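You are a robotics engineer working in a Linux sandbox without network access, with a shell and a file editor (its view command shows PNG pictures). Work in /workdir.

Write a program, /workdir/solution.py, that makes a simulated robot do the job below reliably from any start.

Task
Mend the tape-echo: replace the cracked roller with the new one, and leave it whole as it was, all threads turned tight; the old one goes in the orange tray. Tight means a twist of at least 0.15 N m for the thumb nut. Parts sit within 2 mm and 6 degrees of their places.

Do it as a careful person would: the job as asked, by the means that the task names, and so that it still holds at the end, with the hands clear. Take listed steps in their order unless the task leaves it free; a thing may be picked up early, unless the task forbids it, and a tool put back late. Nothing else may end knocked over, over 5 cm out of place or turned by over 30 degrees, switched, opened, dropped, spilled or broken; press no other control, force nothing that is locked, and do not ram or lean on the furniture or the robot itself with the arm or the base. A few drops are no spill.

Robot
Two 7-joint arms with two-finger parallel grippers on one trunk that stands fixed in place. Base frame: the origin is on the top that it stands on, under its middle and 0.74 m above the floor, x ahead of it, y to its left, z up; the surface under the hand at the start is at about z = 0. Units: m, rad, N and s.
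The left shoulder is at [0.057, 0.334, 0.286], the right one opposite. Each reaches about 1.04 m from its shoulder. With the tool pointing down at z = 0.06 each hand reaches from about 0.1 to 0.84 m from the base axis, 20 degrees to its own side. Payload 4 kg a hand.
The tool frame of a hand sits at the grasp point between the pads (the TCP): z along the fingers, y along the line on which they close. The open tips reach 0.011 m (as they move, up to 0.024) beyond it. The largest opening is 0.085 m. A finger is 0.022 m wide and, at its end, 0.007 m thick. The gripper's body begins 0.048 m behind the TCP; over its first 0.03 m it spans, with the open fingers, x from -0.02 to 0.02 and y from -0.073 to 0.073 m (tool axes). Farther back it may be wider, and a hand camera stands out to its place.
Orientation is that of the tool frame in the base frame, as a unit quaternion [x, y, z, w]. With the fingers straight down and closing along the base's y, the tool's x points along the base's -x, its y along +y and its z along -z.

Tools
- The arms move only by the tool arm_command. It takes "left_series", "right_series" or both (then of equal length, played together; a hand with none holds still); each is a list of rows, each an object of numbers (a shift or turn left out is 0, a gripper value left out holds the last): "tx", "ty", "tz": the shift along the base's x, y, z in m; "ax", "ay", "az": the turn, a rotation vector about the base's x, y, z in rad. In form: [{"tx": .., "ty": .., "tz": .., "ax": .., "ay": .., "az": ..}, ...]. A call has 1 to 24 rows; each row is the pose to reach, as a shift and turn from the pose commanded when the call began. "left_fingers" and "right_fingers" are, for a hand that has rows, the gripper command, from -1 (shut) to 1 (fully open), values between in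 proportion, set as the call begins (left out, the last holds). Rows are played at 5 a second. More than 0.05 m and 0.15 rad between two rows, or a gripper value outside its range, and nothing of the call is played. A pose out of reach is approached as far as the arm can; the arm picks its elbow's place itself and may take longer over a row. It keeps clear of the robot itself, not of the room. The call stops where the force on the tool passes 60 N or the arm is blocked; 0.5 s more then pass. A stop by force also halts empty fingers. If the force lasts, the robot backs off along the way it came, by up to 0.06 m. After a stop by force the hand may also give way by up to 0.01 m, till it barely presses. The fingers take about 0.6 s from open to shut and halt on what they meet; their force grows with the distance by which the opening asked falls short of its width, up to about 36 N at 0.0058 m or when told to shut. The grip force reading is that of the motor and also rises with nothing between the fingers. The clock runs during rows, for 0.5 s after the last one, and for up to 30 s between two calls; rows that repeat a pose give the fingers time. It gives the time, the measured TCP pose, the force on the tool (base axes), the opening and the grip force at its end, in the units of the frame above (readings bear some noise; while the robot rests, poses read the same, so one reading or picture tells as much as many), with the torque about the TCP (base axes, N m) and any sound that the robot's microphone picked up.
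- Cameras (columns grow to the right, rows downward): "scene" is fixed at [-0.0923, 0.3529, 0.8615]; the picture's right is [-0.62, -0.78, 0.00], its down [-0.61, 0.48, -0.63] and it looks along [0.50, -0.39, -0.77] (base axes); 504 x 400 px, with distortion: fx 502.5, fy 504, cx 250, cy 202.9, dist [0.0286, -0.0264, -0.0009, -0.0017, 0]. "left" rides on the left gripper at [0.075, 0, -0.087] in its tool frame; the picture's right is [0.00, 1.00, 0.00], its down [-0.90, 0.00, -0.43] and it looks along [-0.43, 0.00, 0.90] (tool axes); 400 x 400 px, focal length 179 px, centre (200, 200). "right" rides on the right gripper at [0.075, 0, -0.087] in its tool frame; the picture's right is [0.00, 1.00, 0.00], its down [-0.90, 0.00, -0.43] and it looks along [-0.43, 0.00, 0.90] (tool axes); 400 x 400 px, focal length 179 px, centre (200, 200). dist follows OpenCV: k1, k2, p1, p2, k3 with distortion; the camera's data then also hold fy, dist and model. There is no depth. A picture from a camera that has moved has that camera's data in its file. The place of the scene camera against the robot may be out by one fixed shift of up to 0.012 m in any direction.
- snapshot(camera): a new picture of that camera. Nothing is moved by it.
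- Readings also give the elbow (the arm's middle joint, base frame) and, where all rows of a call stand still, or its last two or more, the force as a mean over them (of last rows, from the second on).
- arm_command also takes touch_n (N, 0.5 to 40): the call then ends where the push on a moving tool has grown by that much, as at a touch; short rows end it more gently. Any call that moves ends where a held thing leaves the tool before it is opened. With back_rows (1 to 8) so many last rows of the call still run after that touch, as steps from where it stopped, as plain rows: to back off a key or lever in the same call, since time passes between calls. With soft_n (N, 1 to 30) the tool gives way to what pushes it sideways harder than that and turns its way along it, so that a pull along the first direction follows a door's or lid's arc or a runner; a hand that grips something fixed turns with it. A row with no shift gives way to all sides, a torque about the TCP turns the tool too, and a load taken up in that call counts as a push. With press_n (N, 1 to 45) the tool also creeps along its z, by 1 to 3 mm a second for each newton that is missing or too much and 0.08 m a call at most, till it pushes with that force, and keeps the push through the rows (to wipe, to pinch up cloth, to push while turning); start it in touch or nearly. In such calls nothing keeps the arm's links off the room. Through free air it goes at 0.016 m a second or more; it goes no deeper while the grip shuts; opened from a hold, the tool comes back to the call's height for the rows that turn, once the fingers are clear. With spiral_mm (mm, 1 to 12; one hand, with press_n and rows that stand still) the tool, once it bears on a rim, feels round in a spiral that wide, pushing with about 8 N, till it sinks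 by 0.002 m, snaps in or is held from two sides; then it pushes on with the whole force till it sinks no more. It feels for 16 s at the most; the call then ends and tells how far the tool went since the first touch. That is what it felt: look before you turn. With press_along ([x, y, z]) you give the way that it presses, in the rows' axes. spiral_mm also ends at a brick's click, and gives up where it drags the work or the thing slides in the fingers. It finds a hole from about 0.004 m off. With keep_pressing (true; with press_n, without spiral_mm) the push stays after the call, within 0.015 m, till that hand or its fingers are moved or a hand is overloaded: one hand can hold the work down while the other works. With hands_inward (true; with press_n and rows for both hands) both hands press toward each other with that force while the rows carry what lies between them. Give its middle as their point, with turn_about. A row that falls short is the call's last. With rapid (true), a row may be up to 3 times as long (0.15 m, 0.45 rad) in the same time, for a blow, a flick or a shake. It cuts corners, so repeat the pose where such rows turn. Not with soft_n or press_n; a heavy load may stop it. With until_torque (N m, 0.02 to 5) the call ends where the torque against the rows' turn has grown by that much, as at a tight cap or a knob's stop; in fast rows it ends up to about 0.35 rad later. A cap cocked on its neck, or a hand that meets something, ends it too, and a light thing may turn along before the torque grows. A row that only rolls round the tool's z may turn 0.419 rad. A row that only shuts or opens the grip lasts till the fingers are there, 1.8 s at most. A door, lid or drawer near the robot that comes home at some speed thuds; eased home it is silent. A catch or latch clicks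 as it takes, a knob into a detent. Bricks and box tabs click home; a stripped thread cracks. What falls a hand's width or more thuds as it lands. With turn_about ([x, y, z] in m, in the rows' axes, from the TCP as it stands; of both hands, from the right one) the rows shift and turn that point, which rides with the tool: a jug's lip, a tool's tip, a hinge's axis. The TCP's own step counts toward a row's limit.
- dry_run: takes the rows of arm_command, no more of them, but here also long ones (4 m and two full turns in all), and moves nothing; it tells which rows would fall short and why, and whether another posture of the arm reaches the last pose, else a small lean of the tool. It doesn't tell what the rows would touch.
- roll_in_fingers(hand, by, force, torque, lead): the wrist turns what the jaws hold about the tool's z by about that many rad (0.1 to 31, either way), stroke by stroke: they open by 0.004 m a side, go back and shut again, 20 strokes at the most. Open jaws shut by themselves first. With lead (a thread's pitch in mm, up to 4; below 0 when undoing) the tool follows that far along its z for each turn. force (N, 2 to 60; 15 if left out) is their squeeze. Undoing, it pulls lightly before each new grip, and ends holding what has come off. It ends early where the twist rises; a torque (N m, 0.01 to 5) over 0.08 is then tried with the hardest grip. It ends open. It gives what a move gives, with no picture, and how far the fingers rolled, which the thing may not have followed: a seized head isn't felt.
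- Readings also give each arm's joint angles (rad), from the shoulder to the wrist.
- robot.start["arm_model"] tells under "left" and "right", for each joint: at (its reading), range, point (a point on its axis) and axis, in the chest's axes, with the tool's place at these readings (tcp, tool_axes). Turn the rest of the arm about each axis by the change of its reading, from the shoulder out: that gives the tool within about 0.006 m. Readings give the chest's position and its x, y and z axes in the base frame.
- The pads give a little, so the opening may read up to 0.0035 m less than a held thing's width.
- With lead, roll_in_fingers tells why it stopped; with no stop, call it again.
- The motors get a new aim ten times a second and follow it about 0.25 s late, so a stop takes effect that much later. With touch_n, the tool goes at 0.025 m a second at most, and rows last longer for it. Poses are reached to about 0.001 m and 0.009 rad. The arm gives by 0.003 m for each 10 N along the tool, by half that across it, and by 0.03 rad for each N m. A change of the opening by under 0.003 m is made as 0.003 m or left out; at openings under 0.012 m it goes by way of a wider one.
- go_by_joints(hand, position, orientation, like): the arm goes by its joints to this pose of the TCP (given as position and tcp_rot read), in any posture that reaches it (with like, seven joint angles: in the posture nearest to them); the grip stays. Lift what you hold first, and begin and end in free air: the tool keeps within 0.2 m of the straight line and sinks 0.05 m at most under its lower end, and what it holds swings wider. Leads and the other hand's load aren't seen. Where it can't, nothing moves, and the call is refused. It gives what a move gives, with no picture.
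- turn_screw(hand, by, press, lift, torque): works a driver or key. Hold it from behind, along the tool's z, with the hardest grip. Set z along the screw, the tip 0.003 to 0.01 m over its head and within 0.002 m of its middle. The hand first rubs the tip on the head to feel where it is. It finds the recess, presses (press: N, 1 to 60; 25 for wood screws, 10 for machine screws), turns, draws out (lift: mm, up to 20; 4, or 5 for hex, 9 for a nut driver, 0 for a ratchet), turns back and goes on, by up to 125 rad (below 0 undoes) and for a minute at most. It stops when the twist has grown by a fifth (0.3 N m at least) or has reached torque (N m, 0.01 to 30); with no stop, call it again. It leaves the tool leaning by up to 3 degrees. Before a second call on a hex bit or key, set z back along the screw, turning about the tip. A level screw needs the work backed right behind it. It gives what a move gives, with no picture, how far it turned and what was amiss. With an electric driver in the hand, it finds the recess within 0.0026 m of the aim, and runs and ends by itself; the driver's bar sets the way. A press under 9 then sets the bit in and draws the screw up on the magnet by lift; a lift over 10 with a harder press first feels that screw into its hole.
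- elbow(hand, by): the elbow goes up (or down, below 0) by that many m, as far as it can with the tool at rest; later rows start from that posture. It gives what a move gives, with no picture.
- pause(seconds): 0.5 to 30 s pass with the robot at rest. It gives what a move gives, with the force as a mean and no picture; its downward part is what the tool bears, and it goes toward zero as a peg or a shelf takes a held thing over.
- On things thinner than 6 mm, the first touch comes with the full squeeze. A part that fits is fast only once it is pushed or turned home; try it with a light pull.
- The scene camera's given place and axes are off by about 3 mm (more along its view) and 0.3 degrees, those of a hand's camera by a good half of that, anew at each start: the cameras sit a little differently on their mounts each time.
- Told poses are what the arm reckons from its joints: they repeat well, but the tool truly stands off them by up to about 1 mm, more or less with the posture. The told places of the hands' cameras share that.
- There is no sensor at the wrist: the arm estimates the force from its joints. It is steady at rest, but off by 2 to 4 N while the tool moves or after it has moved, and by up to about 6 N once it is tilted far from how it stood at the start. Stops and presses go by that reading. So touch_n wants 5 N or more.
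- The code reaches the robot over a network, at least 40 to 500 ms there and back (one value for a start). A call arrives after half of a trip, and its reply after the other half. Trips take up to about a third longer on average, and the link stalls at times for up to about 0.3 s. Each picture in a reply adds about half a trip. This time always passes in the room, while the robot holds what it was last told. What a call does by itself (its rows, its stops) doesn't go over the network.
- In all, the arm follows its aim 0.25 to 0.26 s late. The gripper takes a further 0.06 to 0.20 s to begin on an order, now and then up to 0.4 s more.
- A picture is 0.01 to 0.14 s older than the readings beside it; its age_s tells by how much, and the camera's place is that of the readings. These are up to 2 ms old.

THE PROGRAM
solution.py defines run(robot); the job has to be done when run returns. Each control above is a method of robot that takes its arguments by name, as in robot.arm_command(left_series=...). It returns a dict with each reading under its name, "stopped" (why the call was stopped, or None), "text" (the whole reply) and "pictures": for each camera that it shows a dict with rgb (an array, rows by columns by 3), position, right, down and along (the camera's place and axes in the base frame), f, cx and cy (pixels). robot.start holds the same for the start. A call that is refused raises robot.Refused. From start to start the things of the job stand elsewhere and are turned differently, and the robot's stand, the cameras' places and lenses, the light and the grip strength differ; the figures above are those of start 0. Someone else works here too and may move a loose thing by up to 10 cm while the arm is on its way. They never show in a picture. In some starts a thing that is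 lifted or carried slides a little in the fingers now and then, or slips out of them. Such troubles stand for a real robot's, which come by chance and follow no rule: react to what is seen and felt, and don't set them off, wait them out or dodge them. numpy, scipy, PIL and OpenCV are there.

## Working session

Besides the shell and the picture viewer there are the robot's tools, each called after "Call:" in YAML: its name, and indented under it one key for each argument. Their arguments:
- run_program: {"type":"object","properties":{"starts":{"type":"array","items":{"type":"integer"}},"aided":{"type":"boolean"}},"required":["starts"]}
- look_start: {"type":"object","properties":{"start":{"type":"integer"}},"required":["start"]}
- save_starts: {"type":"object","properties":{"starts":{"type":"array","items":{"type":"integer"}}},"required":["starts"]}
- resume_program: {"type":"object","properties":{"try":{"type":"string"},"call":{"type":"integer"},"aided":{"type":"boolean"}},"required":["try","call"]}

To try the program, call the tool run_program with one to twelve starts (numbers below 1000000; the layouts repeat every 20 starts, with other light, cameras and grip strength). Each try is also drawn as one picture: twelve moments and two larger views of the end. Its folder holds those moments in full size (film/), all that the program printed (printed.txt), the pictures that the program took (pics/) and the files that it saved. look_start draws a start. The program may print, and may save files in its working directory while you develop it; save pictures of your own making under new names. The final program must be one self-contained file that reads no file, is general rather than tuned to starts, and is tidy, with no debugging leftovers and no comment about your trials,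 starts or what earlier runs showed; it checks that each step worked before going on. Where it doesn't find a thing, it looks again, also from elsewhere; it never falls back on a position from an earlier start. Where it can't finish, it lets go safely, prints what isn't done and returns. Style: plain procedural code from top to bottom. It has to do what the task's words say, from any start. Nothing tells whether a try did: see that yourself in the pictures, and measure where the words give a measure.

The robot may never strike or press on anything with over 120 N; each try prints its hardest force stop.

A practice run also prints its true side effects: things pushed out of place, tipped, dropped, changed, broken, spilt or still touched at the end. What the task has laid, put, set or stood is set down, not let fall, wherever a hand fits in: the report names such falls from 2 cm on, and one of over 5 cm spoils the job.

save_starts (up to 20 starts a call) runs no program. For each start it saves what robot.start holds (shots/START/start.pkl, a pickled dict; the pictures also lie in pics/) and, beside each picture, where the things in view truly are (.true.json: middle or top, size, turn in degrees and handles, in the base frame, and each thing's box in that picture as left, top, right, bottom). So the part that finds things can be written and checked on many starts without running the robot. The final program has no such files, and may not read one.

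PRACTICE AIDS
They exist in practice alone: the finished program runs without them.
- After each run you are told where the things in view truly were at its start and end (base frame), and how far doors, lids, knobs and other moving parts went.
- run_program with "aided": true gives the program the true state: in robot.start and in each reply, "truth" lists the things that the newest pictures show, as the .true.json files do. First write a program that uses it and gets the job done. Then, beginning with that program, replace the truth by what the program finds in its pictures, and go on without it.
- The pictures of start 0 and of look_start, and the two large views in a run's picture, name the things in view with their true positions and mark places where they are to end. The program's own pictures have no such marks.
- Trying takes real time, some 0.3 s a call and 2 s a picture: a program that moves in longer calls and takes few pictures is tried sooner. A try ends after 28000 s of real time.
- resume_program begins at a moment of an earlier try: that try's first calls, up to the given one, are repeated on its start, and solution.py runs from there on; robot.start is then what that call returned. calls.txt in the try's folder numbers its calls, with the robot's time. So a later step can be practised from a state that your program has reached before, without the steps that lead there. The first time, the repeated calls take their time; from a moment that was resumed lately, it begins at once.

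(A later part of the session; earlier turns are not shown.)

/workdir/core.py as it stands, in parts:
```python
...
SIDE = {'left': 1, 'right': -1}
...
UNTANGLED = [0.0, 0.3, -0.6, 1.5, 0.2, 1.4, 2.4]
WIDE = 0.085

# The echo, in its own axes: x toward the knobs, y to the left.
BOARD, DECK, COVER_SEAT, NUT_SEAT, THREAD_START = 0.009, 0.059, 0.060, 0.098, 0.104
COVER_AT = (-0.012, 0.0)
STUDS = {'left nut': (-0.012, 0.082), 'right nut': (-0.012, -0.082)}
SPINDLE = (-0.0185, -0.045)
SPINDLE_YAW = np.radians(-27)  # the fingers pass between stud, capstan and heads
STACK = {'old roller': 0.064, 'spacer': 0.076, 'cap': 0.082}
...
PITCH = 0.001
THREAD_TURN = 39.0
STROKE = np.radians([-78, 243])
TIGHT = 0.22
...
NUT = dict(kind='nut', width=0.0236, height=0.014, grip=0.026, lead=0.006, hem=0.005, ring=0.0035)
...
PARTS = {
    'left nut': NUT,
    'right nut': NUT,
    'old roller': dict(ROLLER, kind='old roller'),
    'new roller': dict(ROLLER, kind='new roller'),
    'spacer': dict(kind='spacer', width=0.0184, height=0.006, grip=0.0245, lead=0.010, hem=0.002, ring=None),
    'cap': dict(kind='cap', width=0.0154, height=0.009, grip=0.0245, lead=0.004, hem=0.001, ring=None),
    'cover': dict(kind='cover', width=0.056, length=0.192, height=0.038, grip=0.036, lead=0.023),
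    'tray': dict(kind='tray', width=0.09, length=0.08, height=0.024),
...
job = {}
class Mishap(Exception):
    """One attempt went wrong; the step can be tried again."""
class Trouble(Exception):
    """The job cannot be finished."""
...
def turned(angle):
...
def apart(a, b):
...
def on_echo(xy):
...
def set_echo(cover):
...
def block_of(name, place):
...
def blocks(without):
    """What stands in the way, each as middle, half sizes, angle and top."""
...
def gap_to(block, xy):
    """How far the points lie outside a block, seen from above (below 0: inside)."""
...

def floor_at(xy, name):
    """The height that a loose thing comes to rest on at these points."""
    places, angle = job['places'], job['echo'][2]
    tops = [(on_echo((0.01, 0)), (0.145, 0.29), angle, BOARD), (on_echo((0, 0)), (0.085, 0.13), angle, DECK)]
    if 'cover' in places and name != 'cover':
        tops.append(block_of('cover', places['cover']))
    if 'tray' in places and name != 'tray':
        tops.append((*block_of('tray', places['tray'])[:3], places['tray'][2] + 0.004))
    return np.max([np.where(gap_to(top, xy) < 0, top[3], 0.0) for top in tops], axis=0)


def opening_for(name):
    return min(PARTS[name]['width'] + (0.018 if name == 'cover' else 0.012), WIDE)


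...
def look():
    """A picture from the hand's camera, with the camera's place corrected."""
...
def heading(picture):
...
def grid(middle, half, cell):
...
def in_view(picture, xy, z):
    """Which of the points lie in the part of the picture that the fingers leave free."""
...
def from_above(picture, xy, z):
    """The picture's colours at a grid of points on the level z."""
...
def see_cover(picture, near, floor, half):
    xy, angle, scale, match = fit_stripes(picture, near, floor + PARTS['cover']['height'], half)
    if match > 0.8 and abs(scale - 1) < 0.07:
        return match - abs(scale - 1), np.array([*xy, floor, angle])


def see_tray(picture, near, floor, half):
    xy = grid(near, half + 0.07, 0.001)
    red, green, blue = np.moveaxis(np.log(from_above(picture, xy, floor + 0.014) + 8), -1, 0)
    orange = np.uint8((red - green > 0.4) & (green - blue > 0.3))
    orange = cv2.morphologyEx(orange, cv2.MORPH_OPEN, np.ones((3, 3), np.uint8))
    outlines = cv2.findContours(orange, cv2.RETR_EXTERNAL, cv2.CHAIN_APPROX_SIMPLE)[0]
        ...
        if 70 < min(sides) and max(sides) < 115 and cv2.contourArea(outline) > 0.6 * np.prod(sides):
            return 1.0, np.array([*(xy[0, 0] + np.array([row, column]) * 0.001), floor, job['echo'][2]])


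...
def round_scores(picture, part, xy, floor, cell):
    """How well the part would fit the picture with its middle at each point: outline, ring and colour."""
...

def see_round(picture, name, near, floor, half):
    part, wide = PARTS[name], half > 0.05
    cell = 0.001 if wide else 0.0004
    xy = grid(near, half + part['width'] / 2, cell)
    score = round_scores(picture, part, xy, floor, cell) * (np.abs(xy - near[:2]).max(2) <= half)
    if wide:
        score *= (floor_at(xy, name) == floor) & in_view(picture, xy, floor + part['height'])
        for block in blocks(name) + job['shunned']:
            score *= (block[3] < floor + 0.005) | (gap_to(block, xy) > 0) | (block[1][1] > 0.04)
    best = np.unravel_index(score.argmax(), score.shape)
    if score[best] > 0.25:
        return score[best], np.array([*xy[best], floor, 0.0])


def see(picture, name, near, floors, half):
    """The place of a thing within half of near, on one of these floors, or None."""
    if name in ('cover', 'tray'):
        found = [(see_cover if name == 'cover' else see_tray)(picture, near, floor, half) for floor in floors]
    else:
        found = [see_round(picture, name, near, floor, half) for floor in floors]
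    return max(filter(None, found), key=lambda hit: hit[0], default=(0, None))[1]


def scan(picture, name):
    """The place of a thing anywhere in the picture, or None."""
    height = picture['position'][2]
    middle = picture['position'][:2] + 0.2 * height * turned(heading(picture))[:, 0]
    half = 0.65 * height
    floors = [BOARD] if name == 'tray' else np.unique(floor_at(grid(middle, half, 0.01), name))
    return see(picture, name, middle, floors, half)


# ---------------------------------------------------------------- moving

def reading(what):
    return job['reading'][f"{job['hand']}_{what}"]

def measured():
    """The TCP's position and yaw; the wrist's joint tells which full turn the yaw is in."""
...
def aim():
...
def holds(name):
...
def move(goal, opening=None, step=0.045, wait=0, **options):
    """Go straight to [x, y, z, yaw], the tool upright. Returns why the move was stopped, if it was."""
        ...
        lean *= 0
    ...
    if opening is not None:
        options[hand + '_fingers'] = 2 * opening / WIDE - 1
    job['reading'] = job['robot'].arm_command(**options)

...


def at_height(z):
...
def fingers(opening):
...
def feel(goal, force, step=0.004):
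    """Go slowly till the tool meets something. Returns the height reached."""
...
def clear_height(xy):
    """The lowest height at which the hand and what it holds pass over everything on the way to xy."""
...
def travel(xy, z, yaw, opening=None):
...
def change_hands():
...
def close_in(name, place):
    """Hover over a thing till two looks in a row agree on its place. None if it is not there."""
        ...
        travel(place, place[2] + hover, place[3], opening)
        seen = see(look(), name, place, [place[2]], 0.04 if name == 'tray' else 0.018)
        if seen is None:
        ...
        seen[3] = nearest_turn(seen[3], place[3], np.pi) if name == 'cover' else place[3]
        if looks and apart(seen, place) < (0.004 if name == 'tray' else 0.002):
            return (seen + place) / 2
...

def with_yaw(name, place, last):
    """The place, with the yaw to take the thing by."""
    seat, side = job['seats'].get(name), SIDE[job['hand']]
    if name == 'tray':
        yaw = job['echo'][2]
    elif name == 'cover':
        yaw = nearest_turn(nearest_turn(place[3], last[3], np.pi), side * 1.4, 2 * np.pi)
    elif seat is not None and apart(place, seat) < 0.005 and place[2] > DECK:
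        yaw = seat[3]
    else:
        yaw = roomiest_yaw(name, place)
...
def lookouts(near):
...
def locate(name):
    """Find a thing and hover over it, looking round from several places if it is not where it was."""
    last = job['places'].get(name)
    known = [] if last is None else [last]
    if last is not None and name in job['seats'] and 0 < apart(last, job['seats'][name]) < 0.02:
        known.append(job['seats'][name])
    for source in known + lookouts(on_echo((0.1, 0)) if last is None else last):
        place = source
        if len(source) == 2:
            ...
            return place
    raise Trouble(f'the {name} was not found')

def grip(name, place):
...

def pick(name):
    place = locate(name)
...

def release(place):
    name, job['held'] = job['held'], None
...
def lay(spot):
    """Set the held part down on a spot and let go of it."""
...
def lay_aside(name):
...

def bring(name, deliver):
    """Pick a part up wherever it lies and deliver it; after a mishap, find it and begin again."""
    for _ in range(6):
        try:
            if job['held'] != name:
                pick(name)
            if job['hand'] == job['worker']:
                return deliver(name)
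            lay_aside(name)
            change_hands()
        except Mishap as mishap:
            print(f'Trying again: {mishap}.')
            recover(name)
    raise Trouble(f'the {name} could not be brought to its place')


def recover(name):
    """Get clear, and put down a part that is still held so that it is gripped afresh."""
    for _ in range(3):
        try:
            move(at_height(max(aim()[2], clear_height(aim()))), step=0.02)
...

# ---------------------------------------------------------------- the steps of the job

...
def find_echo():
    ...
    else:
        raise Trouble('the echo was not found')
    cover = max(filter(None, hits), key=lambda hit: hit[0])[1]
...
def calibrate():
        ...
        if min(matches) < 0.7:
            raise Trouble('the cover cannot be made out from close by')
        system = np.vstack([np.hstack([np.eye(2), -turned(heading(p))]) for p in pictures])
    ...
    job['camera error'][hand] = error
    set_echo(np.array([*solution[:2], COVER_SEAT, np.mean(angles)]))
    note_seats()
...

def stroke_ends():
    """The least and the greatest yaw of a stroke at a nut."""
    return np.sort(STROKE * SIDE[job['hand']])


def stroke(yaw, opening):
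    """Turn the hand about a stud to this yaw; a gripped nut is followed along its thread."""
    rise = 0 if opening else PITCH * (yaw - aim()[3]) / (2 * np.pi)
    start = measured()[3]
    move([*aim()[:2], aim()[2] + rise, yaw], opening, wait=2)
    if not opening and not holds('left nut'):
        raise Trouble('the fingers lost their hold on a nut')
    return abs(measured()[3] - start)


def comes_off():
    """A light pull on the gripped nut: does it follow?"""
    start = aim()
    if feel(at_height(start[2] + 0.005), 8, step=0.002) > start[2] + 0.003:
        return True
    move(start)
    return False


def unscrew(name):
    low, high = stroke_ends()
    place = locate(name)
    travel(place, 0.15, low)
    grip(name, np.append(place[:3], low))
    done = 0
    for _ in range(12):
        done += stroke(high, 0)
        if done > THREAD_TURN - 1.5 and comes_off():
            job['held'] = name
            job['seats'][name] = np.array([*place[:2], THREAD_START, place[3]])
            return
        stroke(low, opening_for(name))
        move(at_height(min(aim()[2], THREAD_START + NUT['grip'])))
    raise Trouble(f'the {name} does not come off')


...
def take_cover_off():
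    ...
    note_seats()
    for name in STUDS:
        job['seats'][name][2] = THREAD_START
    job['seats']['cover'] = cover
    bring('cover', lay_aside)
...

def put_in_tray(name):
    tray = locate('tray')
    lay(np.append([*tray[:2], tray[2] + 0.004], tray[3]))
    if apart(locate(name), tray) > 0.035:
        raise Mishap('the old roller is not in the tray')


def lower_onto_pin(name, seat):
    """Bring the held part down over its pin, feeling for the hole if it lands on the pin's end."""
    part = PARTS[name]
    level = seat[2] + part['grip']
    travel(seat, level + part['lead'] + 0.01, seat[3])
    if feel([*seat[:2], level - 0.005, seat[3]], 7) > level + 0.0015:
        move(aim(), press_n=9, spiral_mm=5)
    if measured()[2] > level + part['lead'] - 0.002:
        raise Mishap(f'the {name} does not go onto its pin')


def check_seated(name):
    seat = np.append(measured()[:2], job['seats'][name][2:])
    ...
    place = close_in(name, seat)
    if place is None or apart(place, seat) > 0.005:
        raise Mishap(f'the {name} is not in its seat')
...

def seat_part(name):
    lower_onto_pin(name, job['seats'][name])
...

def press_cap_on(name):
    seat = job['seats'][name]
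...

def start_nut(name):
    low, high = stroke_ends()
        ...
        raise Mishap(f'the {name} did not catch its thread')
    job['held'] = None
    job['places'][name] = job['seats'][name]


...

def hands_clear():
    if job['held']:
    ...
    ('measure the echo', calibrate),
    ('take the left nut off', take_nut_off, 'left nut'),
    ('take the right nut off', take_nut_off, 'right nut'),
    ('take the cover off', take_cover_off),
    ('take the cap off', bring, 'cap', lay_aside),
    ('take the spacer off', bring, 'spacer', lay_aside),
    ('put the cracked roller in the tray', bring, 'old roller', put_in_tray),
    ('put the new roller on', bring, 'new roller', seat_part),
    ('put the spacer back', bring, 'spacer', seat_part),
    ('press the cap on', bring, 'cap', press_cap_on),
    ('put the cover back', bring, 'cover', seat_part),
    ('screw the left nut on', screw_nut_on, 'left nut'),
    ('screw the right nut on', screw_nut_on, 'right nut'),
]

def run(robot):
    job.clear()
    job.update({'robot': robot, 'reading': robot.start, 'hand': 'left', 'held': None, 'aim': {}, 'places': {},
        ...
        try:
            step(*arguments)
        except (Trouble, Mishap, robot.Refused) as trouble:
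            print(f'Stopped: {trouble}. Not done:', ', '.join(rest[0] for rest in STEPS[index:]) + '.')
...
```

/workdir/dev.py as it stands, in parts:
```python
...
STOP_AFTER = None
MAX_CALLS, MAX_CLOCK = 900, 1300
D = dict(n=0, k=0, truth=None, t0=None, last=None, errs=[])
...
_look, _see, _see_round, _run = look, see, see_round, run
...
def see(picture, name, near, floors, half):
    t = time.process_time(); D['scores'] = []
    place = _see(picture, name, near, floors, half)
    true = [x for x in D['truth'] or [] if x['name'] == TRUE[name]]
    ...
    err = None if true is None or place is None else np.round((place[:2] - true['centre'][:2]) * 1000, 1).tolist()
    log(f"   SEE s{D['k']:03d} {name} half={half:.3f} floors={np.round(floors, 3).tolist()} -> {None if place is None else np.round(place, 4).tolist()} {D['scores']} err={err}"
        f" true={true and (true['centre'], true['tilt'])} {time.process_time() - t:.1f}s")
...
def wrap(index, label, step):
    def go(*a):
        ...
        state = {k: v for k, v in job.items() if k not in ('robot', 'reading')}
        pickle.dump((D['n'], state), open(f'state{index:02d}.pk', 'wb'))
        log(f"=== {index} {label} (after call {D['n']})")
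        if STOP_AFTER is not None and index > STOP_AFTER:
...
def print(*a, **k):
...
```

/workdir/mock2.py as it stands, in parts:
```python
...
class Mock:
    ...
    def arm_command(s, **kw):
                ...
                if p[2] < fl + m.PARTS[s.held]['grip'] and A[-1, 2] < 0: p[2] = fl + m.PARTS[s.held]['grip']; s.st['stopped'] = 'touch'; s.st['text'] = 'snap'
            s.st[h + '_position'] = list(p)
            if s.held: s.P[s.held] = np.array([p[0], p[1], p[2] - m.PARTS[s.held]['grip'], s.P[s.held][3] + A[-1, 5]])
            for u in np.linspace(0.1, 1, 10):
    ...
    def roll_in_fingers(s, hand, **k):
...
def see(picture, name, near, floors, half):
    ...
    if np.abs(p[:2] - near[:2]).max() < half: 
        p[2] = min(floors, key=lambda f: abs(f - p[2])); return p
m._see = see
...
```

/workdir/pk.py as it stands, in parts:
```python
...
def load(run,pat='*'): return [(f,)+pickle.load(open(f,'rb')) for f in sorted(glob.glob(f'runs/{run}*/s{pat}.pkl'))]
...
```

```bash
cd /workdir && cp core.py core_v1.py && python3 - <<'EOF'
s = open('core.py').read()
def rep(a, b, n=1):
    global s
    assert s.count(a) == n, (a, s.count(a))
    s = s.replace(a, b)
def between(a, b, new):
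    global s
    i, j = s.index(a), s.index(b)
    assert i < j
    s = s[:i] + new + s[j:]

rep("BOARD, DECK, COVER_SEAT, NUT_SEAT, THREAD_START = 0.009, 0.059, 0.060, 0.098, 0.104", "BOARD, DECK, COVER_SEAT, NUT_SEAT, THREAD_START = 0.009, 0.059, 0.060, 0.098, 0.1042")
rep("THREAD_TURN = 39.0\n", "")
rep("WIDE = 0.085\n", "WIDE = 0.085\nTIPS = 0.024  # how far the shut fingers reach beyond the TCP\n")
rep("grip=0.036, lead=0.023)", "grip=0.036, lead=0.015)")
rep("from_above(picture, xy, floor + 0.014)", "from_above(picture, xy, floor + 0.022)")
rep("    raise Trouble(f'the {name} was not found')", "    raise Mishap(f'the {name} was not found')")
rep("        raise Trouble('the echo was not found')", "        raise Mishap('the echo was not found')")
rep("            raise Trouble('the cover cannot be made out from close by')", "            raise Mishap('the cover cannot be made out from close by')")

between("def pick(name):", "def release(place):", '''def stroke_ends():
    """The least and the greatest yaw of a stroke at a nut."""
    return np.sort(STROKE * SIDE[job['hand']])


def swing(name, yaw):
    """Turn the open hand round a nut on its stud."""
    move([*aim()[:2], job['places'][name][2] + NUT['grip'], yaw], opening_for(name), wait=2)


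def stroke(name, yaw):
    """Grip a nut on its stud and turn it to this yaw, following the thread."""
    place, rise = job['places'][name], PITCH * (yaw - aim()[3]) / (2 * np.pi)
    move([*aim()[:2], aim()[2] + rise, yaw], 0, wait=2)
    if not holds(name):
        raise Mishap(f'the fingers lost their hold on the {name}')
    job['places'][name] = np.array([*place[:2], np.clip(place[2] + rise, NUT_SEAT, THREAD_START), place[3]])


def comes_off():
    """A light pull on the gripped nut: does it follow?"""
    start = aim()
    if feel(at_height(start[2] + 0.005), 8, step=0.002) > start[2] + 0.003:
        return True
    move(start)
    return False


def unscrew(name, place):
    low, high = stroke_ends()
    travel(place, 0.15, low)
    grip(name, np.append(place[:3], low))
    for _ in range(12):
        stroke(name, high)
        if job['places'][name][2] > THREAD_START - 0.0003 and comes_off():
            return
        swing(name, low)
    raise Trouble(f'the {name} does not come off')


def pick(name):
    """Find a part and lift it; a nut on its stud is unscrewed for that."""
    place = locate(name)
    if name in STUDS and apart(place, job['seats'][name]) < 0.006:
        unscrew(name, place)
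    else:
        grip(name, place)
    job['held'] = name
    move(at_height(aim()[2] + 0.028), step=0.01)


''')

between("def bring(name, deliver):", "# ---------------------------------------------------------------- the steps of the job", '''def bring(name, deliver):
    """Pick a part up wherever it lies and deliver it; what only the other hand reaches is passed over first."""
    pick(name)
    if job['hand'] != job['worker']:
        lay_aside(name)
        change_hands()
        pick(name)
    deliver(name)


def recover():
    """Get clear, and put down a part that is still held so that it is gripped afresh."""
    if not job['held'] and reading('finger_force') > 5:
        fingers(min(reading('finger_gap') + 0.012, WIDE))
    move(at_height(max(aim()[2], clear_height(aim()))), step=0.02)
    if job['held']:
        lay_aside(job['held'])


''')

between("    set_echo(np.array([*solution[:2], COVER_SEAT, np.mean(angles)]))", "def put_in_tray(name):", '''    note_seats(np.array([*solution[:2], COVER_SEAT, np.mean(angles)]))
    job['places'].update({name: np.array([*on_echo(stud), NUT_SEAT, job['echo'][2]]) for name, stud in STUDS.items()})


def note_seats(cover):
    """From the place of the seated cover, work out where every part belongs."""
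    set_echo(cover)
    seats, angle = job['seats'], job['echo'][2]
    seats['cover'] = job['places']['cover'] = np.append(cover[:3], angle + SIDE[job['worker']] * np.pi / 2)
    for name, stud in STUDS.items():
        seats[name] = np.array([*on_echo(stud), THREAD_START, angle])
    for name, floor in STACK.items():
        seats[name] = job['places'][name] = np.array([*on_echo(SPINDLE), floor, angle + SPINDLE_YAW])
    seats['new roller'] = seats['old roller']


def measure_again():
    cover = close_in('cover', job['seats']['cover'])
    if cover is None:
        raise Mishap('the cover is not on the echo')
    note_seats(cover)


''')

between("def put_in_tray(name):", "def check_seated(name):", '''def put_in_tray(name):
    tray = locate('tray')
    lay(np.append([*tray[:2], tray[2] + 0.004], tray[3]))
    if apart(locate(name), locate('tray')) > 0.035:
        raise Mishap(f'the {name} is not in the tray')


def lower_onto_pin(name, seat, force):
    """Bring the held part down over its pin, feeling for the hole if it lands on the pin's end."""
    part = PARTS[name]
    level = seat[2] + part['grip']
    travel(seat, level + part['lead'] + 0.01, seat[3])
    if feel([*seat[:2], level - 0.008, seat[3]], force) > level + 0.0015:
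        move(aim(), press_n=9, spiral_mm=5)
    if measured()[2] > level + part['lead'] - 0.002:
        raise Mishap(f'the {name} does not go onto its pin')


''')

between("def seat_part(name):", "def press_cap_on(name):", '''def put_on_spindle(name):
    lower_onto_pin(name, job['seats'][name], 13)
    check_seated(name)


''')

between("def start_nut(name):", "def hands_clear():", '''def wriggle(shift):
    """Shift the held cover along its length and turn it to and fro, pressing lightly, for its holes to find the studs."""
    hand, (x, y) = job['hand'], shift * turned(aim()[3])[:, 0]
    turns = np.radians(np.interp(np.arange(1, 18), [0, 4, 12, 16], [0, 2.4, -2.4, 0]))
    rows = [{'tx': x, 'ty': y, 'az': turn} for turn in turns.tolist()]
    job['reading'] = job['robot'].arm_command(press_n=6, **{hand + '_series': rows})
    job['aim'][hand] = np.array([aim()[0] + x, aim()[1] + y, measured()[2] - 0.002, aim()[3]])


def put_cover_on(name):
    seat, part = job['seats'][name], PARTS[name]
    level = seat[2] + part['grip']
    travel(seat, level + part['lead'] + 0.012, seat[3])
    for shift in (0, 0.0015, -0.003, 0.0045, -0.006, 0.003):
        if feel(at_height(level - 0.008), 7) < level + part['lead'] / 2:
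            return check_seated(name)
        wriggle(shift)
    raise Mishap('the cover does not go over the studs')


def start_nut(name):
    low, high = stroke_ends()
    lower_onto_pin(name, np.append(job['seats'][name][:3], high), 7)
    move(at_height(aim()[2] - 0.0015))
    job['held'], job['places'][name] = None, np.append(measured()[:2], job['seats'][name][2:])
    stroke(name, low)
    move(at_height(aim()[2] + 0.001))
    if comes_off():
        job['held'] = name
        raise Mishap(f'the {name} did not catch its thread')


def tighten(name):
    low, high = stroke_ends()
    for _ in range(10):
        to_go = (job['places'][name][2] - NUT_SEAT) / PITCH * 2 * np.pi
        if to_go > 0.5:
            swing(name, high)
            stroke(name, max(low, high - to_go))
    swing(name, (low + high) / 2)
    for _ in range(3):
        job['reading'] = job['robot'].roll_in_fingers(hand=job['hand'], by=10, torque=TIGHT, lead=PITCH * 1000)
        job['aim'][job['hand']] = measured()
        if 'torque asked' in (job['reading']['stopped'] or ''):
            return
    raise Mishap(f'the {name} does not get tight')


def check_down(name):
    """Touch the top of a tight nut: its height tells that it, and the cover under it, are right down."""
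    place, reach = job['places'][name], NUT['height'] + TIPS
    move(at_height(THREAD_START + reach + 0.006))
    fingers(0)
    height = feel(at_height(NUT_SEAT + reach - 0.008), 6, step=0.003) - reach
    move(at_height(0.16))
    job['places'][name] = np.array([*place[:2], np.clip(height, NUT_SEAT, THREAD_START), place[3]])
    if abs(height - NUT_SEAT) > 0.0035:
        raise Mishap(f'the {name} is not down on the cover')


def screw_on(name):
    start_nut(name)
    tighten(name)
    check_down(name)


''')

between("    ('take the left nut off', take_nut_off, 'left nut'),", "    ('take the cap off'", '''    ('take the left nut off', bring, 'left nut', lay_aside),
    ('take the right nut off', bring, 'right nut', lay_aside),
    ('measure the echo again', measure_again),
    ('take the cover off', bring, 'cover', lay_aside),
''')
rep("'new roller', seat_part)", "'new roller', put_on_spindle)")
rep("'spacer', seat_part)", "'spacer', put_on_spindle)")
rep("'cover', seat_part)", "'cover', put_cover_on)")
rep("screw_nut_on, 'left nut')", "bring, 'left nut', screw_on)")
rep("screw_nut_on, 'right nut')", "bring, 'right nut', screw_on)")

rep('''def run(robot):
''', '''def persist(step, arguments):
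    """Do a step; after a mishap, get clear and begin it again."""
    for attempt in range(7):
        try:
            if attempt:
                recover()
            return step(*arguments)
        except Mishap as mishap:
            print(f'Mishap: {mishap}.')
    raise Trouble('too many attempts went wrong')


def run(robot):
''')
rep('''            step(*arguments)
        except (Trouble, Mishap, robot.Refused) as trouble:''', '''            persist(step, arguments)
        except (Trouble, robot.Refused) as trouble:''')
open('core.py', 'w').write(s)

d = open('dev.py').read()
d = d.replace("""        pickle.dump((D['n'], state), open(f'state{index:02d}.pk', 'wb'))
""", """        if index not in D.setdefault('seen', set()):
            pickle.dump((D['n'], state), open(f'state{index:02d}.pk', 'wb'))
        D['seen'].add(index)
""").replace("MAX_CALLS, MAX_CLOCK = 900, 1300", "MAX_CALLS, MAX_CLOCK = 900, 1500")
open('dev.py', 'w').write(d)
m = open('mock2.py').read()
m = m.replace("            s.st[h + '_position'] = list(p)\n", """            if 'touch_n' in kw and not s.held and s.st[h + '_finger_gap'] == 0 and p[2] < 0.136: p[2] = 0.136; s.st['stopped'] = 'touch'
            s.st[h + '_position'] = list(p)
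""")
open('mock2.py', 'w').write(m)
EOF
python3 mk.py && for k in 0 1 2 8; do python3 mock2.py $k; done
```

```text
Traceback (most recent call last):
  File "/workdir/solution.py", line 991, in run
    _run(Proxy(robot))
    ~~~~^^^^^^^^^^^^^^
  File "/workdir/solution.py", line 868, in run
    persist(step, arguments)
    ~~~~~~~^^^^^^^^^^^^^^^^^
  File "/workdir/solution.py", line 856, in persist
    return step(*arguments)
  File "/workdir/solution.py", line 973, in go
    step(*a)
    ~~~~^^^^
  File "/workdir/solution.py", line 615, in bring
    deliver(name)
    ~~~~~~~^^^^^^
  File "/workdir/solution.py", line 715, in put_in_tray
    if apart(locate(name), locate('tray')) > 0.035:
                           ~~~~~~^^^^^^^^
  File "/workdir/solution.py", line 516, in locate
    place = close_in(name, with_yaw(name, place, last))
  File "/workdir/solution.py", line 467, in close_in
    travel(place, place[2] + hover, place[3], opening)
    ~~~~~~^^^^^^^^^^^^^^^^^^^^^^^^^^^^^^^^^^^^^^^^^^^^
  File "/workdir/solution.py", line 440, in travel
    move([*xy[:2], high, yaw], opening)
    ~~~~^^^^^^^^^^^^^^^^^^^^^^^^^^^^^^^
  File "/workdir/solution.py", line 397, in move
    job['reading'] = job['robot'].arm_command(**options)
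                     ~~~~~~~~~~~~~~~~~~~~~~~~^^^^^^^^^^^
  File "/workdir/solution.py", line 906, in call
    r = getattr(s.robot, k)(**kw)
  File "/workdir/mock2.py", line 34, in arm_command
    f = kw[h + '_fingers']; assert -1 <= f <= 1
                                   ^^^^^^^^^^^^
AssertionError

calls 149 clock 227.1000000000002
Traceback (most recent call last):
  File "/workdir/solution.py", line 991, in run
    _run(Proxy(robot))
    ~~~~^^^^^^^^^^^^^^
  File "/workdir/solution.py", line 868, in run
    persist(step, arguments)
    ~~~~~~~^^^^^^^^^^^^^^^^^
  File "/workdir/solution.py", line 856, in persist
    return step(*arguments)
  File "/workdir/solution.py", line 973, in go
    step(*a)
    ~~~~^^^^
  File "/workdir/solution.py", line 615, in bring
    deliver(name)
    ~~~~~~~^^^^^^
  File "/workdir/solution.py", line 715, in put_in_tray
    if apart(locate(name), locate('tray')) > 0.035:
                           ~~~~~~^^^^^^^^
  File "/workdir/solution.py", line 516, in locate
    place = close_in(name, with_yaw(name, place, last))
  File "/workdir/solution.py", line 467, in close_in
    travel(place, place[2] + hover, place[3], opening)
    ~~~~~~^^^^^^^^^^^^^^^^^^^^^^^^^^^^^^^^^^^^^^^^^^^^
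  File "/workdir/solution.py", line 440, in travel
    move([*xy[:2], high, yaw], opening)
    ~~~~^^^^^^^^^^^^^^^^^^^^^^^^^^^^^^^
  File "/workdir/solution.py", line 397, in move
    job['reading'] = job['robot'].arm_command(**options)
                     ~~~~~~~~~~~~~~~~~~~~~~~~^^^^^^^^^^^
  File "/workdir/solution.py", line 906, in call
    r = getattr(s.robot, k)(**kw)
  File "/workdir/mock2.py", line 34, in arm_command
    f = kw[h + '_fingers']; assert -1 <= f <= 1
                                   ^^^^^^^^^^^^
AssertionError

calls 149 clock 227.3000000000002
Traceback (most recent call last):
  File "/workdir/solution.py", line 991, in run
    _run(Proxy(robot))
    ~~~~^^^^^^^^^^^^^^
  File "/workdir/solution.py", line 868, in run
    persist(step, arguments)
    ~~~~~~~^^^^^^^^^^^^^^^^^
  File "/workdir/solution.py", line 856, in persist
    return step(*arguments)
  File "/workdir/solution.py", line 973, in go
    step(*a)
    ~~~~^^^^
  File "/workdir/solution.py", line 615, in bring
    deliver(name)
    ~~~~~~~^^^^^^
  File "/workdir/solution.py", line 715, in put_in_tray
    if apart(locate(name), locate('tray')) > 0.035:
                           ~~~~~~^^^^^^^^
  File "/workdir/solution.py", line 516, in locate
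    place = close_in(name, with_yaw(name, place, last))
  File "/workdir/solution.py", line 467, in close_in
    travel(place, place[2] + hover, place[3], opening)
    ~~~~~~^^^^^^^^^^^^^^^^^^^^^^^^^^^^^^^^^^^^^^^^^^^^
  File "/workdir/solution.py", line 440, in travel
    move([*xy[:2], high, yaw], opening)
    ~~~~^^^^^^^^^^^^^^^^^^^^^^^^^^^^^^^
  File "/workdir/solution.py", line 397, in move
    job['reading'] = job['robot'].arm_command(**options)
                     ~~~~~~~~~~~~~~~~~~~~~~~~^^^^^^^^^^^
  File "/workdir/solution.py", line 906, in call
    r = getattr(s.robot, k)(**kw)
  File "/workdir/mock2.py", line 34, in arm_command
    f = kw[h + '_fingers']; assert -1 <= f <= 1
                                   ^^^^^^^^^^^^
AssertionError

calls 151 clock 228.00000000000017
Traceback (most recent call last):
  File "/workdir/solution.py", line 991, in run
    _run(Proxy(robot))
    ~~~~^^^^^^^^^^^^^^
  File "/workdir/solution.py", line 868, in run
    persist(step, arguments)
    ~~~~~~~^^^^^^^^^^^^^^^^^
  File "/workdir/solution.py", line 856, in persist
    return step(*arguments)
  File "/workdir/solution.py", line 973, in go
    step(*a)
    ~~~~^^^^
  File "/workdir/solution.py", line 615, in bring
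    deliver(name)
    ~~~~~~~^^^^^^
  File "/workdir/solution.py", line 715, in put_in_tray
    if apart(locate(name), locate('tray')) > 0.035:
                           ~~~~~~^^^^^^^^
  File "/workdir/solution.py", line 516, in locate
    place = close_in(name, with_yaw(name, place, last))
  File "/workdir/solution.py", line 467, in close_in
    travel(place, place[2] + hover, place[3], opening)
    ~~~~~~^^^^^^^^^^^^^^^^^^^^^^^^^^^^^^^^^^^^^^^^^^^^
  File "/workdir/solution.py", line 440, in travel
    move([*xy[:2], high, yaw], opening)
    ~~~~^^^^^^^^^^^^^^^^^^^^^^^^^^^^^^^
  File "/workdir/solution.py", line 397, in move
    job['reading'] = job['robot'].arm_command(**options)
                     ~~~~~~~~~~~~~~~~~~~~~~~~^^^^^^^^^^^
  File "/workdir/solution.py", line 906, in call
    r = getattr(s.robot, k)(**kw)
  File "/workdir/mock2.py", line 34, in arm_command
    f = kw[h + '_fingers']; assert -1 <= f <= 1
                                   ^^^^^^^^^^^^
AssertionError

calls 151 clock 229.40000000000023
```

```bash
cd /workdir && python3 - <<'EOF'
s = open('core.py').read()
def rep(a, b, n=1):
    global s
    assert s.count(a) == n, (a, s.count(a))
    s = s.replace(a, b)
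def between(a, b, new):
    global s
    i, j = s.index(a), s.index(b)
    assert i < j
    s = s[:i] + new + s[j:]

rep("options[hand + '_fingers'] = 2 * opening / WIDE - 1", "options[hand + '_fingers'] = min(2 * opening / WIDE - 1, 1)")
rep("fingers(min(reading('finger_gap') + 0.012, WIDE))", "fingers(reading('finger_gap') + 0.012)", 2)
rep("    return min(PARTS[name]['width'] + (0.018 if name == 'cover' else 0.012), WIDE)", "    return PARTS[name]['width'] + (0.018 if name == 'cover' else 0.012)")

between("def floor_at(xy, name):", "def opening_for(name):", '''def in_seat(name, place):
    return name in job['seats'] and apart(place, job['seats'][name]) < 0.01


def floor_at(xy, name):
    """The height that a thing comes to rest on at these points."""
    places, angle = job['places'], job['echo'][2]
    tops = [(on_echo((0.01, 0)), (0.145, 0.29), angle, BOARD), (on_echo((0, 0)), (0.085, 0.13), angle, DECK)]
    if 'cover' in places and name != 'cover':
        tops.append(block_of('cover', places['cover']))
    if 'tray' in places and name != 'tray':
        tops.append((*block_of('tray', places['tray'])[:3], places['tray'][2] + 0.004))
    if name in job['seats']:
        tops.append((job['seats'][name][:2], (0.007, 0.007), angle, job['seats'][name][2]))
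    return np.max([np.where(gap_to(top, xy) < 0, top[3], 0.0) for top in tops], axis=0)


''')
rep('''    if match > 0.8 and abs(scale - 1) < 0.07:
        return match - abs(scale - 1), np.array([*xy, floor, angle])
''', '''    if match > 0.8 and abs(scale - 1) < 0.07:
        return match - abs(scale - 1), np.array([*xy, floor, angle])
''')
between("def see_round(picture, name, near, floor, half):", "# ---------------------------------------------------------------- moving", '''def see_round(picture, name, near, floor, half):
    part, wide = PARTS[name], half > 0.05
    cell = 0.001 if wide else 0.0004
    xy = grid(near, half + part['width'] / 2, cell)
    score = round_scores(picture, part, xy, floor, cell)
    score *= (np.abs(xy - near[:2]).max(2) <= half) & (floor_at(xy, name) == floor)
    if wide:
        score *= in_view(picture, xy, floor + part['height'])
        for block in blocks(name) + job['shunned']:
            score *= (block[3] < floor + 0.005) | (gap_to(block, xy) > 0) | (block[1][1] > 0.04)
    best = np.unravel_index(score.argmax(), score.shape)
    if score[best] > 0.25:
        return score[best], np.array([*xy[best], floor, 0.0])


def see(picture, name, near, half):
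    """The place of a thing within half of near, or None."""
    if name == 'tray':
        return see_tray(picture, near, half)
    floors = np.unique(floor_at(grid(near, half, 0.005), name))
    if name == 'cover':
        found = [see_cover(picture, near, floor, half) for floor in floors]
        found = [hit for hit in found if hit and floor_at(hit[1][:2], name) == hit[1][2]]
    else:
        found = [see_round(picture, name, near, floor, half) for floor in floors]
    return max(filter(None, found), key=lambda hit: hit[0], default=(0, None))[1]


def scan(picture, name):
    """The place of a thing anywhere in the picture, or None."""
    height = picture['position'][2]
    middle = picture['position'][:2] + 0.2 * height * turned(heading(picture))[:, 0]
    return see(picture, name, middle, 0.65 * height)


''')
rep("def see_tray(picture, near, floor, half):", "def see_tray(picture, near, half):")
rep("from_above(picture, xy, floor + 0.022)", "from_above(picture, xy, BOARD + 0.022)")
rep("return 1.0, np.array([*(xy[0, 0] + np.array([row, column]) * 0.001), floor, job['echo'][2]])", "return np.array([*(xy[0, 0] + np.array([row, column]) * 0.001), BOARD, job['echo'][2]])")
rep("seen = see(look(), name, place, [place[2]], 0.04 if name == 'tray' else 0.018)", "seen = see(look(), name, place, 0.04 if name == 'tray' else 0.018)")
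rep("        if looks and apart(seen, place) < (0.004 if name == 'tray' else 0.002):", "        if looks and seen[2] == place[2] and apart(seen, place) < (0.004 if name == 'tray' else 0.002):")
rep('''    seat, side = job['seats'].get(name), SIDE[job['hand']]
    if name == 'tray':''', '''    if name == 'tray':''')
rep("side * 1.4, 2 * np.pi)", "SIDE[job['hand']] * 1.4, 2 * np.pi)")
rep('''    elif seat is not None and apart(place, seat) < 0.005 and place[2] > DECK:
        yaw = seat[3]
''', '''    elif in_seat(name, place):
        yaw = job['seats'][name][3]
''')
rep('''    known = [] if last is None else [last]
    if last is not None and name in job['seats'] and 0 < apart(last, job['seats'][name]) < 0.02:
        known.append(job['seats'][name])
    for source in known + lookouts(on_echo((0.1, 0)) if last is None else last):
''', '''    for source in lookouts(on_echo((0.1, 0))) if last is None else [last] + lookouts(last):
''')
rep("    if name in STUDS and apart(place, job['seats'][name]) < 0.006:", "    if name in STUDS and in_seat(name, place):")
rep("job['places'][name][2] + NUT['grip'], yaw], opening_for(name), wait=2)", "job['seats'][name][2] + NUT['grip'], yaw], opening_for(name), wait=2)")
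rep("    place, rise = job['places'][name], PITCH * (yaw - aim()[3]) / (2 * np.pi)", "    rise = PITCH * (yaw - aim()[3]) / (2 * np.pi)")
rep("    job['places'][name] = np.array([*place[:2], np.clip(place[2] + rise, NUT_SEAT, THREAD_START), place[3]])\n", "    note_nut(name, job['seats'][name][2] + rise)\n")
rep('''def swing(name, yaw):''', '''def note_nut(name, height):
    """A nut's seat is as high as the nut stands on its thread."""
    xy, height = on_echo(STUDS[name]), np.clip(height, NUT_SEAT, THREAD_START)
    job['seats'][name] = job['places'][name] = np.array([*xy, height, job['echo'][2]])


def swing(name, yaw):''')
rep("if job['places'][name][2] > THREAD_START - 0.0003 and comes_off():\n            return\n", "if job['seats'][name][2] > THREAD_START - 0.0003 and comes_off():\n            return\n")
rep("    job['places'].update({name: np.array([*on_echo(stud), NUT_SEAT, job['echo'][2]]) for name, stud in STUDS.items()})\n", "    for name in STUDS:\n        note_nut(name, NUT_SEAT)\n")
rep("    job['held'], job['places'][name] = None, np.append(measured()[:2], job['seats'][name][2:])\n", "    job['held'] = None\n    note_nut(name, THREAD_START)\n")
rep("        job['held'] = name\n        raise Mishap(f'the {name} did not catch its thread')", "        job['held'] = name\n        note_nut(name, THREAD_START)\n        raise Mishap(f'the {name} did not catch its thread')")
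rep("to_go = (job['places'][name][2] - NUT_SEAT)", "to_go = (job['seats'][name][2] - NUT_SEAT)")
rep("    place, reach = job['places'][name], NUT['height'] + TIPS\n", "    reach = NUT['height'] + TIPS\n")
rep("    job['places'][name] = np.array([*place[:2], np.clip(height, NUT_SEAT, THREAD_START), place[3]])\n", "    note_nut(name, height)\n")
rep("    if place is None or apart(place, seat) > 0.005:", "    if place is None or place[2] != seat[2] or apart(place, seat) > 0.005:")
open('core.py', 'w').write(s)

d = open('dev.py').read()
d = d.replace("def see(picture, name, near, floors, half):", "def see(picture, name, near, half):").replace("_see(picture, name, near, floors, half)", "_see(picture, name, near, half)").replace(" floors={np.round(floors, 3).tolist()}", "")
open('dev.py', 'w').write(d)
m = open('mock2.py').read()
m = m.replace("def see(picture, name, near, floors, half):", "def see(picture, name, near, half):").replace("p[2] = min(floors, key=lambda f: abs(f - p[2])); return p", "p[2] = m.floor_at(p[:2], name); return p")
open('mock2.py', 'w').write(m)
EOF
python3 mk.py && for k in 0 1 2 8; do python3 mock2.py $k 2>&1 | tail -4; done; cat ds.py t13.py pk.py
```

```text
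The echo is mended.
calls 307 clock 488.399999999999
The echo is mended.
calls 307 clock 485.79999999999905
The echo is mended.
calls 309 clock 489.899999999999
The echo is mended.
calls 309 clock 488.4999999999991
"""Dataset of close looks, with the cameras calibrated anew."""
import core, pk, numpy as np, glob, re, pickle, sys
from core import *
TRUE = {'left nut': 'thumb nut', 'right nut': 'thumb nut', 'old roller': 'cracked roller', 'new roller': 'new roller','spacer': 'brass spacer', 'cap': 'spindle cap', 'cover': 'head cover', 'tray': 'scrap tray'}
out=[]
for d in sorted(glob.glob('runs/01[2-9]*')+glob.glob('runs/0[2-9]*')):
    run=d[5:]; L=pk.load(run+'/../'+run)
    if len(L)<6 or L[2][3]['step']!='measure the echo' or L[3][2] is None: continue
    T=[t for t in L[3][2] if t['name']=='head cover'][0]['centre']
    pictures=[x[1] for x in L[2:5]]; z=0.098; error=np.zeros(3)
    if run<'013':
        for _ in range(3):
            middles, angles, scales, matches = zip(*[fit_stripes(corrected(p, error), np.array(T), z, 0.015) for p in pictures])
            system = np.vstack([np.hstack([np.eye(2), -turned(heading(p))]) for p in pictures])
            solution = np.linalg.lstsq(system, np.ravel(middles), rcond=None)[0]
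            error += [*solution[2:], (pictures[0]['position'][2] - z) * (2 / (scales[0] + scales[2]) - 1)]
        error -= sum(L[5][3]['job']['camera error'].values())
    for m in re.finditer(r'SEE s(\d+) (.*?) half=(\S+) floors=\[(.*?)\]', open(d+'/log.txt').read()):
        k,name,half,fl=int(m[1]),m[2],float(m[3]),m[4]
        if k<6: continue
        _,p,T,st=L[k-1]
        tt=[t for t in T if t['name']==TRUE[name]]
        if not tt: continue
        t=min(tt,key=lambda t:apart(t['centre'],st['job']['aim'][st['job']['hand']]))
        out.append(dict(run=run,k=k,name=name,half=half,p=corrected(p,error),c=np.array(t['centre']),floor=t['foot_top_z'][0],tilt=t['tilt'],job=st['job'],T=T))
pickle.dump(out,open('ds.pk','wb')); print(len(out))
import core, numpy as np, pickle, collections, sys
from core import *
DS=pickle.load(open('ds.pk','rb'))
R=collections.defaultdict(list)
for d in DS:
    if d['half']>0.02 or d['name'] in('cover','tray') or d['tilt']>0 or d['run']<sys.argv[1]: continue
    if apart(d['c'],d['job']['aim'][d['job']['hand']])>0.005: continue
    job.clear(); job.update(d['job'])
    h=see_round(d['p'],d['name'],d['c']+[0.00213,-0.00313,0],d['floor'],0.018)
    R[d['run']].append((PARTS[d['name']]['kind'][:3]+str(int(d['floor']*1000)),((h[1][:2]-d['c'][:2])@turned(heading(d['p']))*1000)[0],sum(d['job']['camera error'].values())))
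for r in R:
    g=collections.defaultdict(list)
    for k,e,_ in R[r]: g[k].append(e)
    print(r,(R[r][0][2]*1000).round(1),' '.join(f'{k}:{np.mean(v):.1f}' for k,v in sorted(g.items())))
import pickle,glob,numpy as np
from PIL import Image, ImageDraw
def load(run,pat='*'): return [(f,)+pickle.load(open(f,'rb')) for f in sorted(glob.glob(f'runs/{run}*/s{pat}.pkl'))]
def mont(items,out,sc=2,cols=3,crop=None,rot=True):
    ims=[]
    for name,rgb in items:
        im=Image.fromarray(np.ascontiguousarray(rgb))
        if rot: im=im.rotate(180)
        if crop: im=im.crop(crop)
        im=im.resize((int(im.width*sc),int(im.height*sc)),Image.BICUBIC)
        ImageDraw.Draw(im).text((3,3),name,fill=(255,255,0)); ims.append(im)
    w=max(i.width for i in ims); h=max(i.height for i in ims)
    W=Image.new('RGB',(w*cols,h*((len(ims)+cols-1)//cols)))
    for k,i in enumerate(ims): W.paste(i,((k%cols)*w,(k//cols)*h))
    W.save(out)
import cv2
def proj(p,X):
    d=np.asarray(X,float)-p['position']
    z=d@p['along']
    return np.stack([p['cx']+p['f']*(d@p['right'])/z, p['cy']+p.get('fy',p['f'])*(d@p['down'])/z],-1)
def rect(p,c,z,half,res,off=-0.5):
    xs=np.arange(half[0],-half[0],-res); ys=np.arange(half[1],-half[1],-res)
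    X=np.stack(np.broadcast_arrays(c[0]+xs[:,None],c[1]+ys[None,:],z),-1)
    uv=(proj(p,X)+off).astype(np.float32)
    return cv2.remap(p['rgb'],uv[...,0],uv[...,1],cv2.INTER_CUBIC)
def grid(im,half,res,step=0.01):
    im=im.copy()
    for x in np.arange(-0.2,0.2,step):
        for y in np.arange(-0.2,0.2,step):
            cv2.circle(im,(int(round((half[1]-y)/res)),int(round((half[0]-x)/res))),1 if abs(x)+abs(y)>1e-6 else 3,(0,255,255),-1)
    return im
```

```bash
cd /workdir && sed -i "s/half=(\\\\S+) floors=\\\\\[(.\*?)\\\\\]'/half=(\\\\S+)()'/" ds.py && grep -n finditer ds.py && python3 ds.py && cat > t14.py <<'EOF'
import core, numpy as np, pickle, collections, sys, time
from core import *
DS=pickle.load(open('ds.pk','rb'))
R=collections.defaultdict(list)
for d in DS:
    if d['half']>0.045 or d['run']<sys.argv[1]: continue
    a=d['job']['aim'][d['job']['hand']]
    if apart(d['c'],a)>0.018: continue
    job.clear(); job.update(d['job'])
    t=time.process_time()
    h=see(d['p'],d['name'],a,d['half'])
    t=time.process_time()-t
    if h is None or abs(h[2]-d['floor'])>0.002 or apart(h,d['c'])>0.003: print(d['run'],d['k'],d['name'],d['c'],d['floor'],None if h is None else h.round(4))
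    if h is not None: R[d['name']].append((apart(h,d['c'])*1000,t))
for r in R: print(r,len(R[r]),np.mean(R[r],0).round(2),np.max(R[r],0).round(2))
EOF
python3 t14.py 012
```

```text
18:    for m in re.finditer(r'SEE s(\d+) (.*?) half=(\S+)()', open(d+'/log.txt').read()):
363
012_start20 24 new roller [0.372 0.189 0.015] 0.009 [0.3683 0.1837 0.009  0.    ]
012_start22 41 cover [0.264 0.12  0.087] 0.059 [0.2638 0.123  0.06   1.5613]
012_start22 42 cover [0.264 0.12  0.087] 0.059 [0.264  0.1231 0.06   1.562 ]
012_start22 43 cover [0.264 0.12  0.087] 0.059 [0.2639 0.124  0.06   1.5612]
012_start22 44 cover [0.264 0.12  0.087] 0.059 [0.2636 0.1235 0.06   1.5617]
012_start22 47 left nut [0.239 0.19  0.104] 0.096 [0.2377 0.1899 0.098  0.    ]
012_start22 48 left nut [0.239 0.19  0.104] 0.096 [0.2378 0.1901 0.098  0.    ]
013_start45 21 tray [ 0.37  -0.205  0.021] 0.009 [ 0.374  -0.2048  0.009   0.0071]
013_start48 24 new roller [0.409 0.078 0.015] 0.009 [0.4094 0.0721 0.009  0.    ]
left nut 45 [1.15 0.1 ] [2.54 0.23]
right nut 51 [1.02 0.08] [2.41 0.09]
cover 64 [0.93 0.96] [3.97 1.73]
cap 48 [0.89 0.07] [2.28 0.12]
spacer 68 [1.   0.06] [2.85 0.07]
old roller 32 [0.77 0.07] [1.72 0.1 ]
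tray 16 [1.37 0.  ] [3.96 0.  ]
new roller 34 [1.2  0.07] [6.48 0.1 ]
```

```bash
cd /workdir && python3 - <<'EOF'
s = open('core.py').read()
def rep(a, b, n=1):
    global s
    assert s.count(a) == n, (a, s.count(a))
    s = s.replace(a, b)
def between(a, b, new):
    global s
    i, j = s.index(a), s.index(b)
    assert i < j
    s = s[:i] + new + s[j:]
between("def check_down(name):", "def hands_clear():", '''def screw_on(name):
    start_nut(name)
    tighten(name)
    check_down(name)


''')
rep('''def put_on_spindle(name):''', '''def check_down(name):
    """Touch the top of a seated part with the shut fingers: its height tells that it is right down."""
    top = job['seats'][name][2] + PARTS[name]['height'] + TIPS
    move(at_height(top + 0.02))
    fingers(0)
    rise = feel(at_height(top - 0.008), 6) - top
    move(at_height(top + 0.02))
    if abs(rise) > 0.0035:
        if name in STUDS:
            note_nut(name, NUT_SEAT + rise)
        raise Mishap(f'the {name} is not right down')


def put_on_spindle(name):''')
rep('''            return check_seated(name)
        wriggle(shift)
    raise Mishap('the cover does not go over the studs')
''', '''            break
        wriggle(shift)
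    else:
        raise Mishap('the cover does not go over the studs')
    check_seated(name)
    check_down(name)
''')
open('core.py', 'w').write(s)
m = open('mock2.py').read()
m = m.replace("and p[2] < 0.136: p[2] = 0.136;", "and p[2] < 0.136: p[2] = 0.136 if abs(p[1] - s.e[1]) > 0.05 else 0.122;")
open('mock2.py', 'w').write(m)
EOF
python3 mk.py && for k in 0 1 2 8; do python3 mock2.py $k 2>&1 | tail -4; done
```

```text
The echo is mended.
calls 312 clock 494.499999999999
The echo is mended.
calls 312 clock 491.899999999999
The echo is mended.
calls 314 clock 495.999999999999
The echo is mended.
calls 314 clock 494.59999999999906
```

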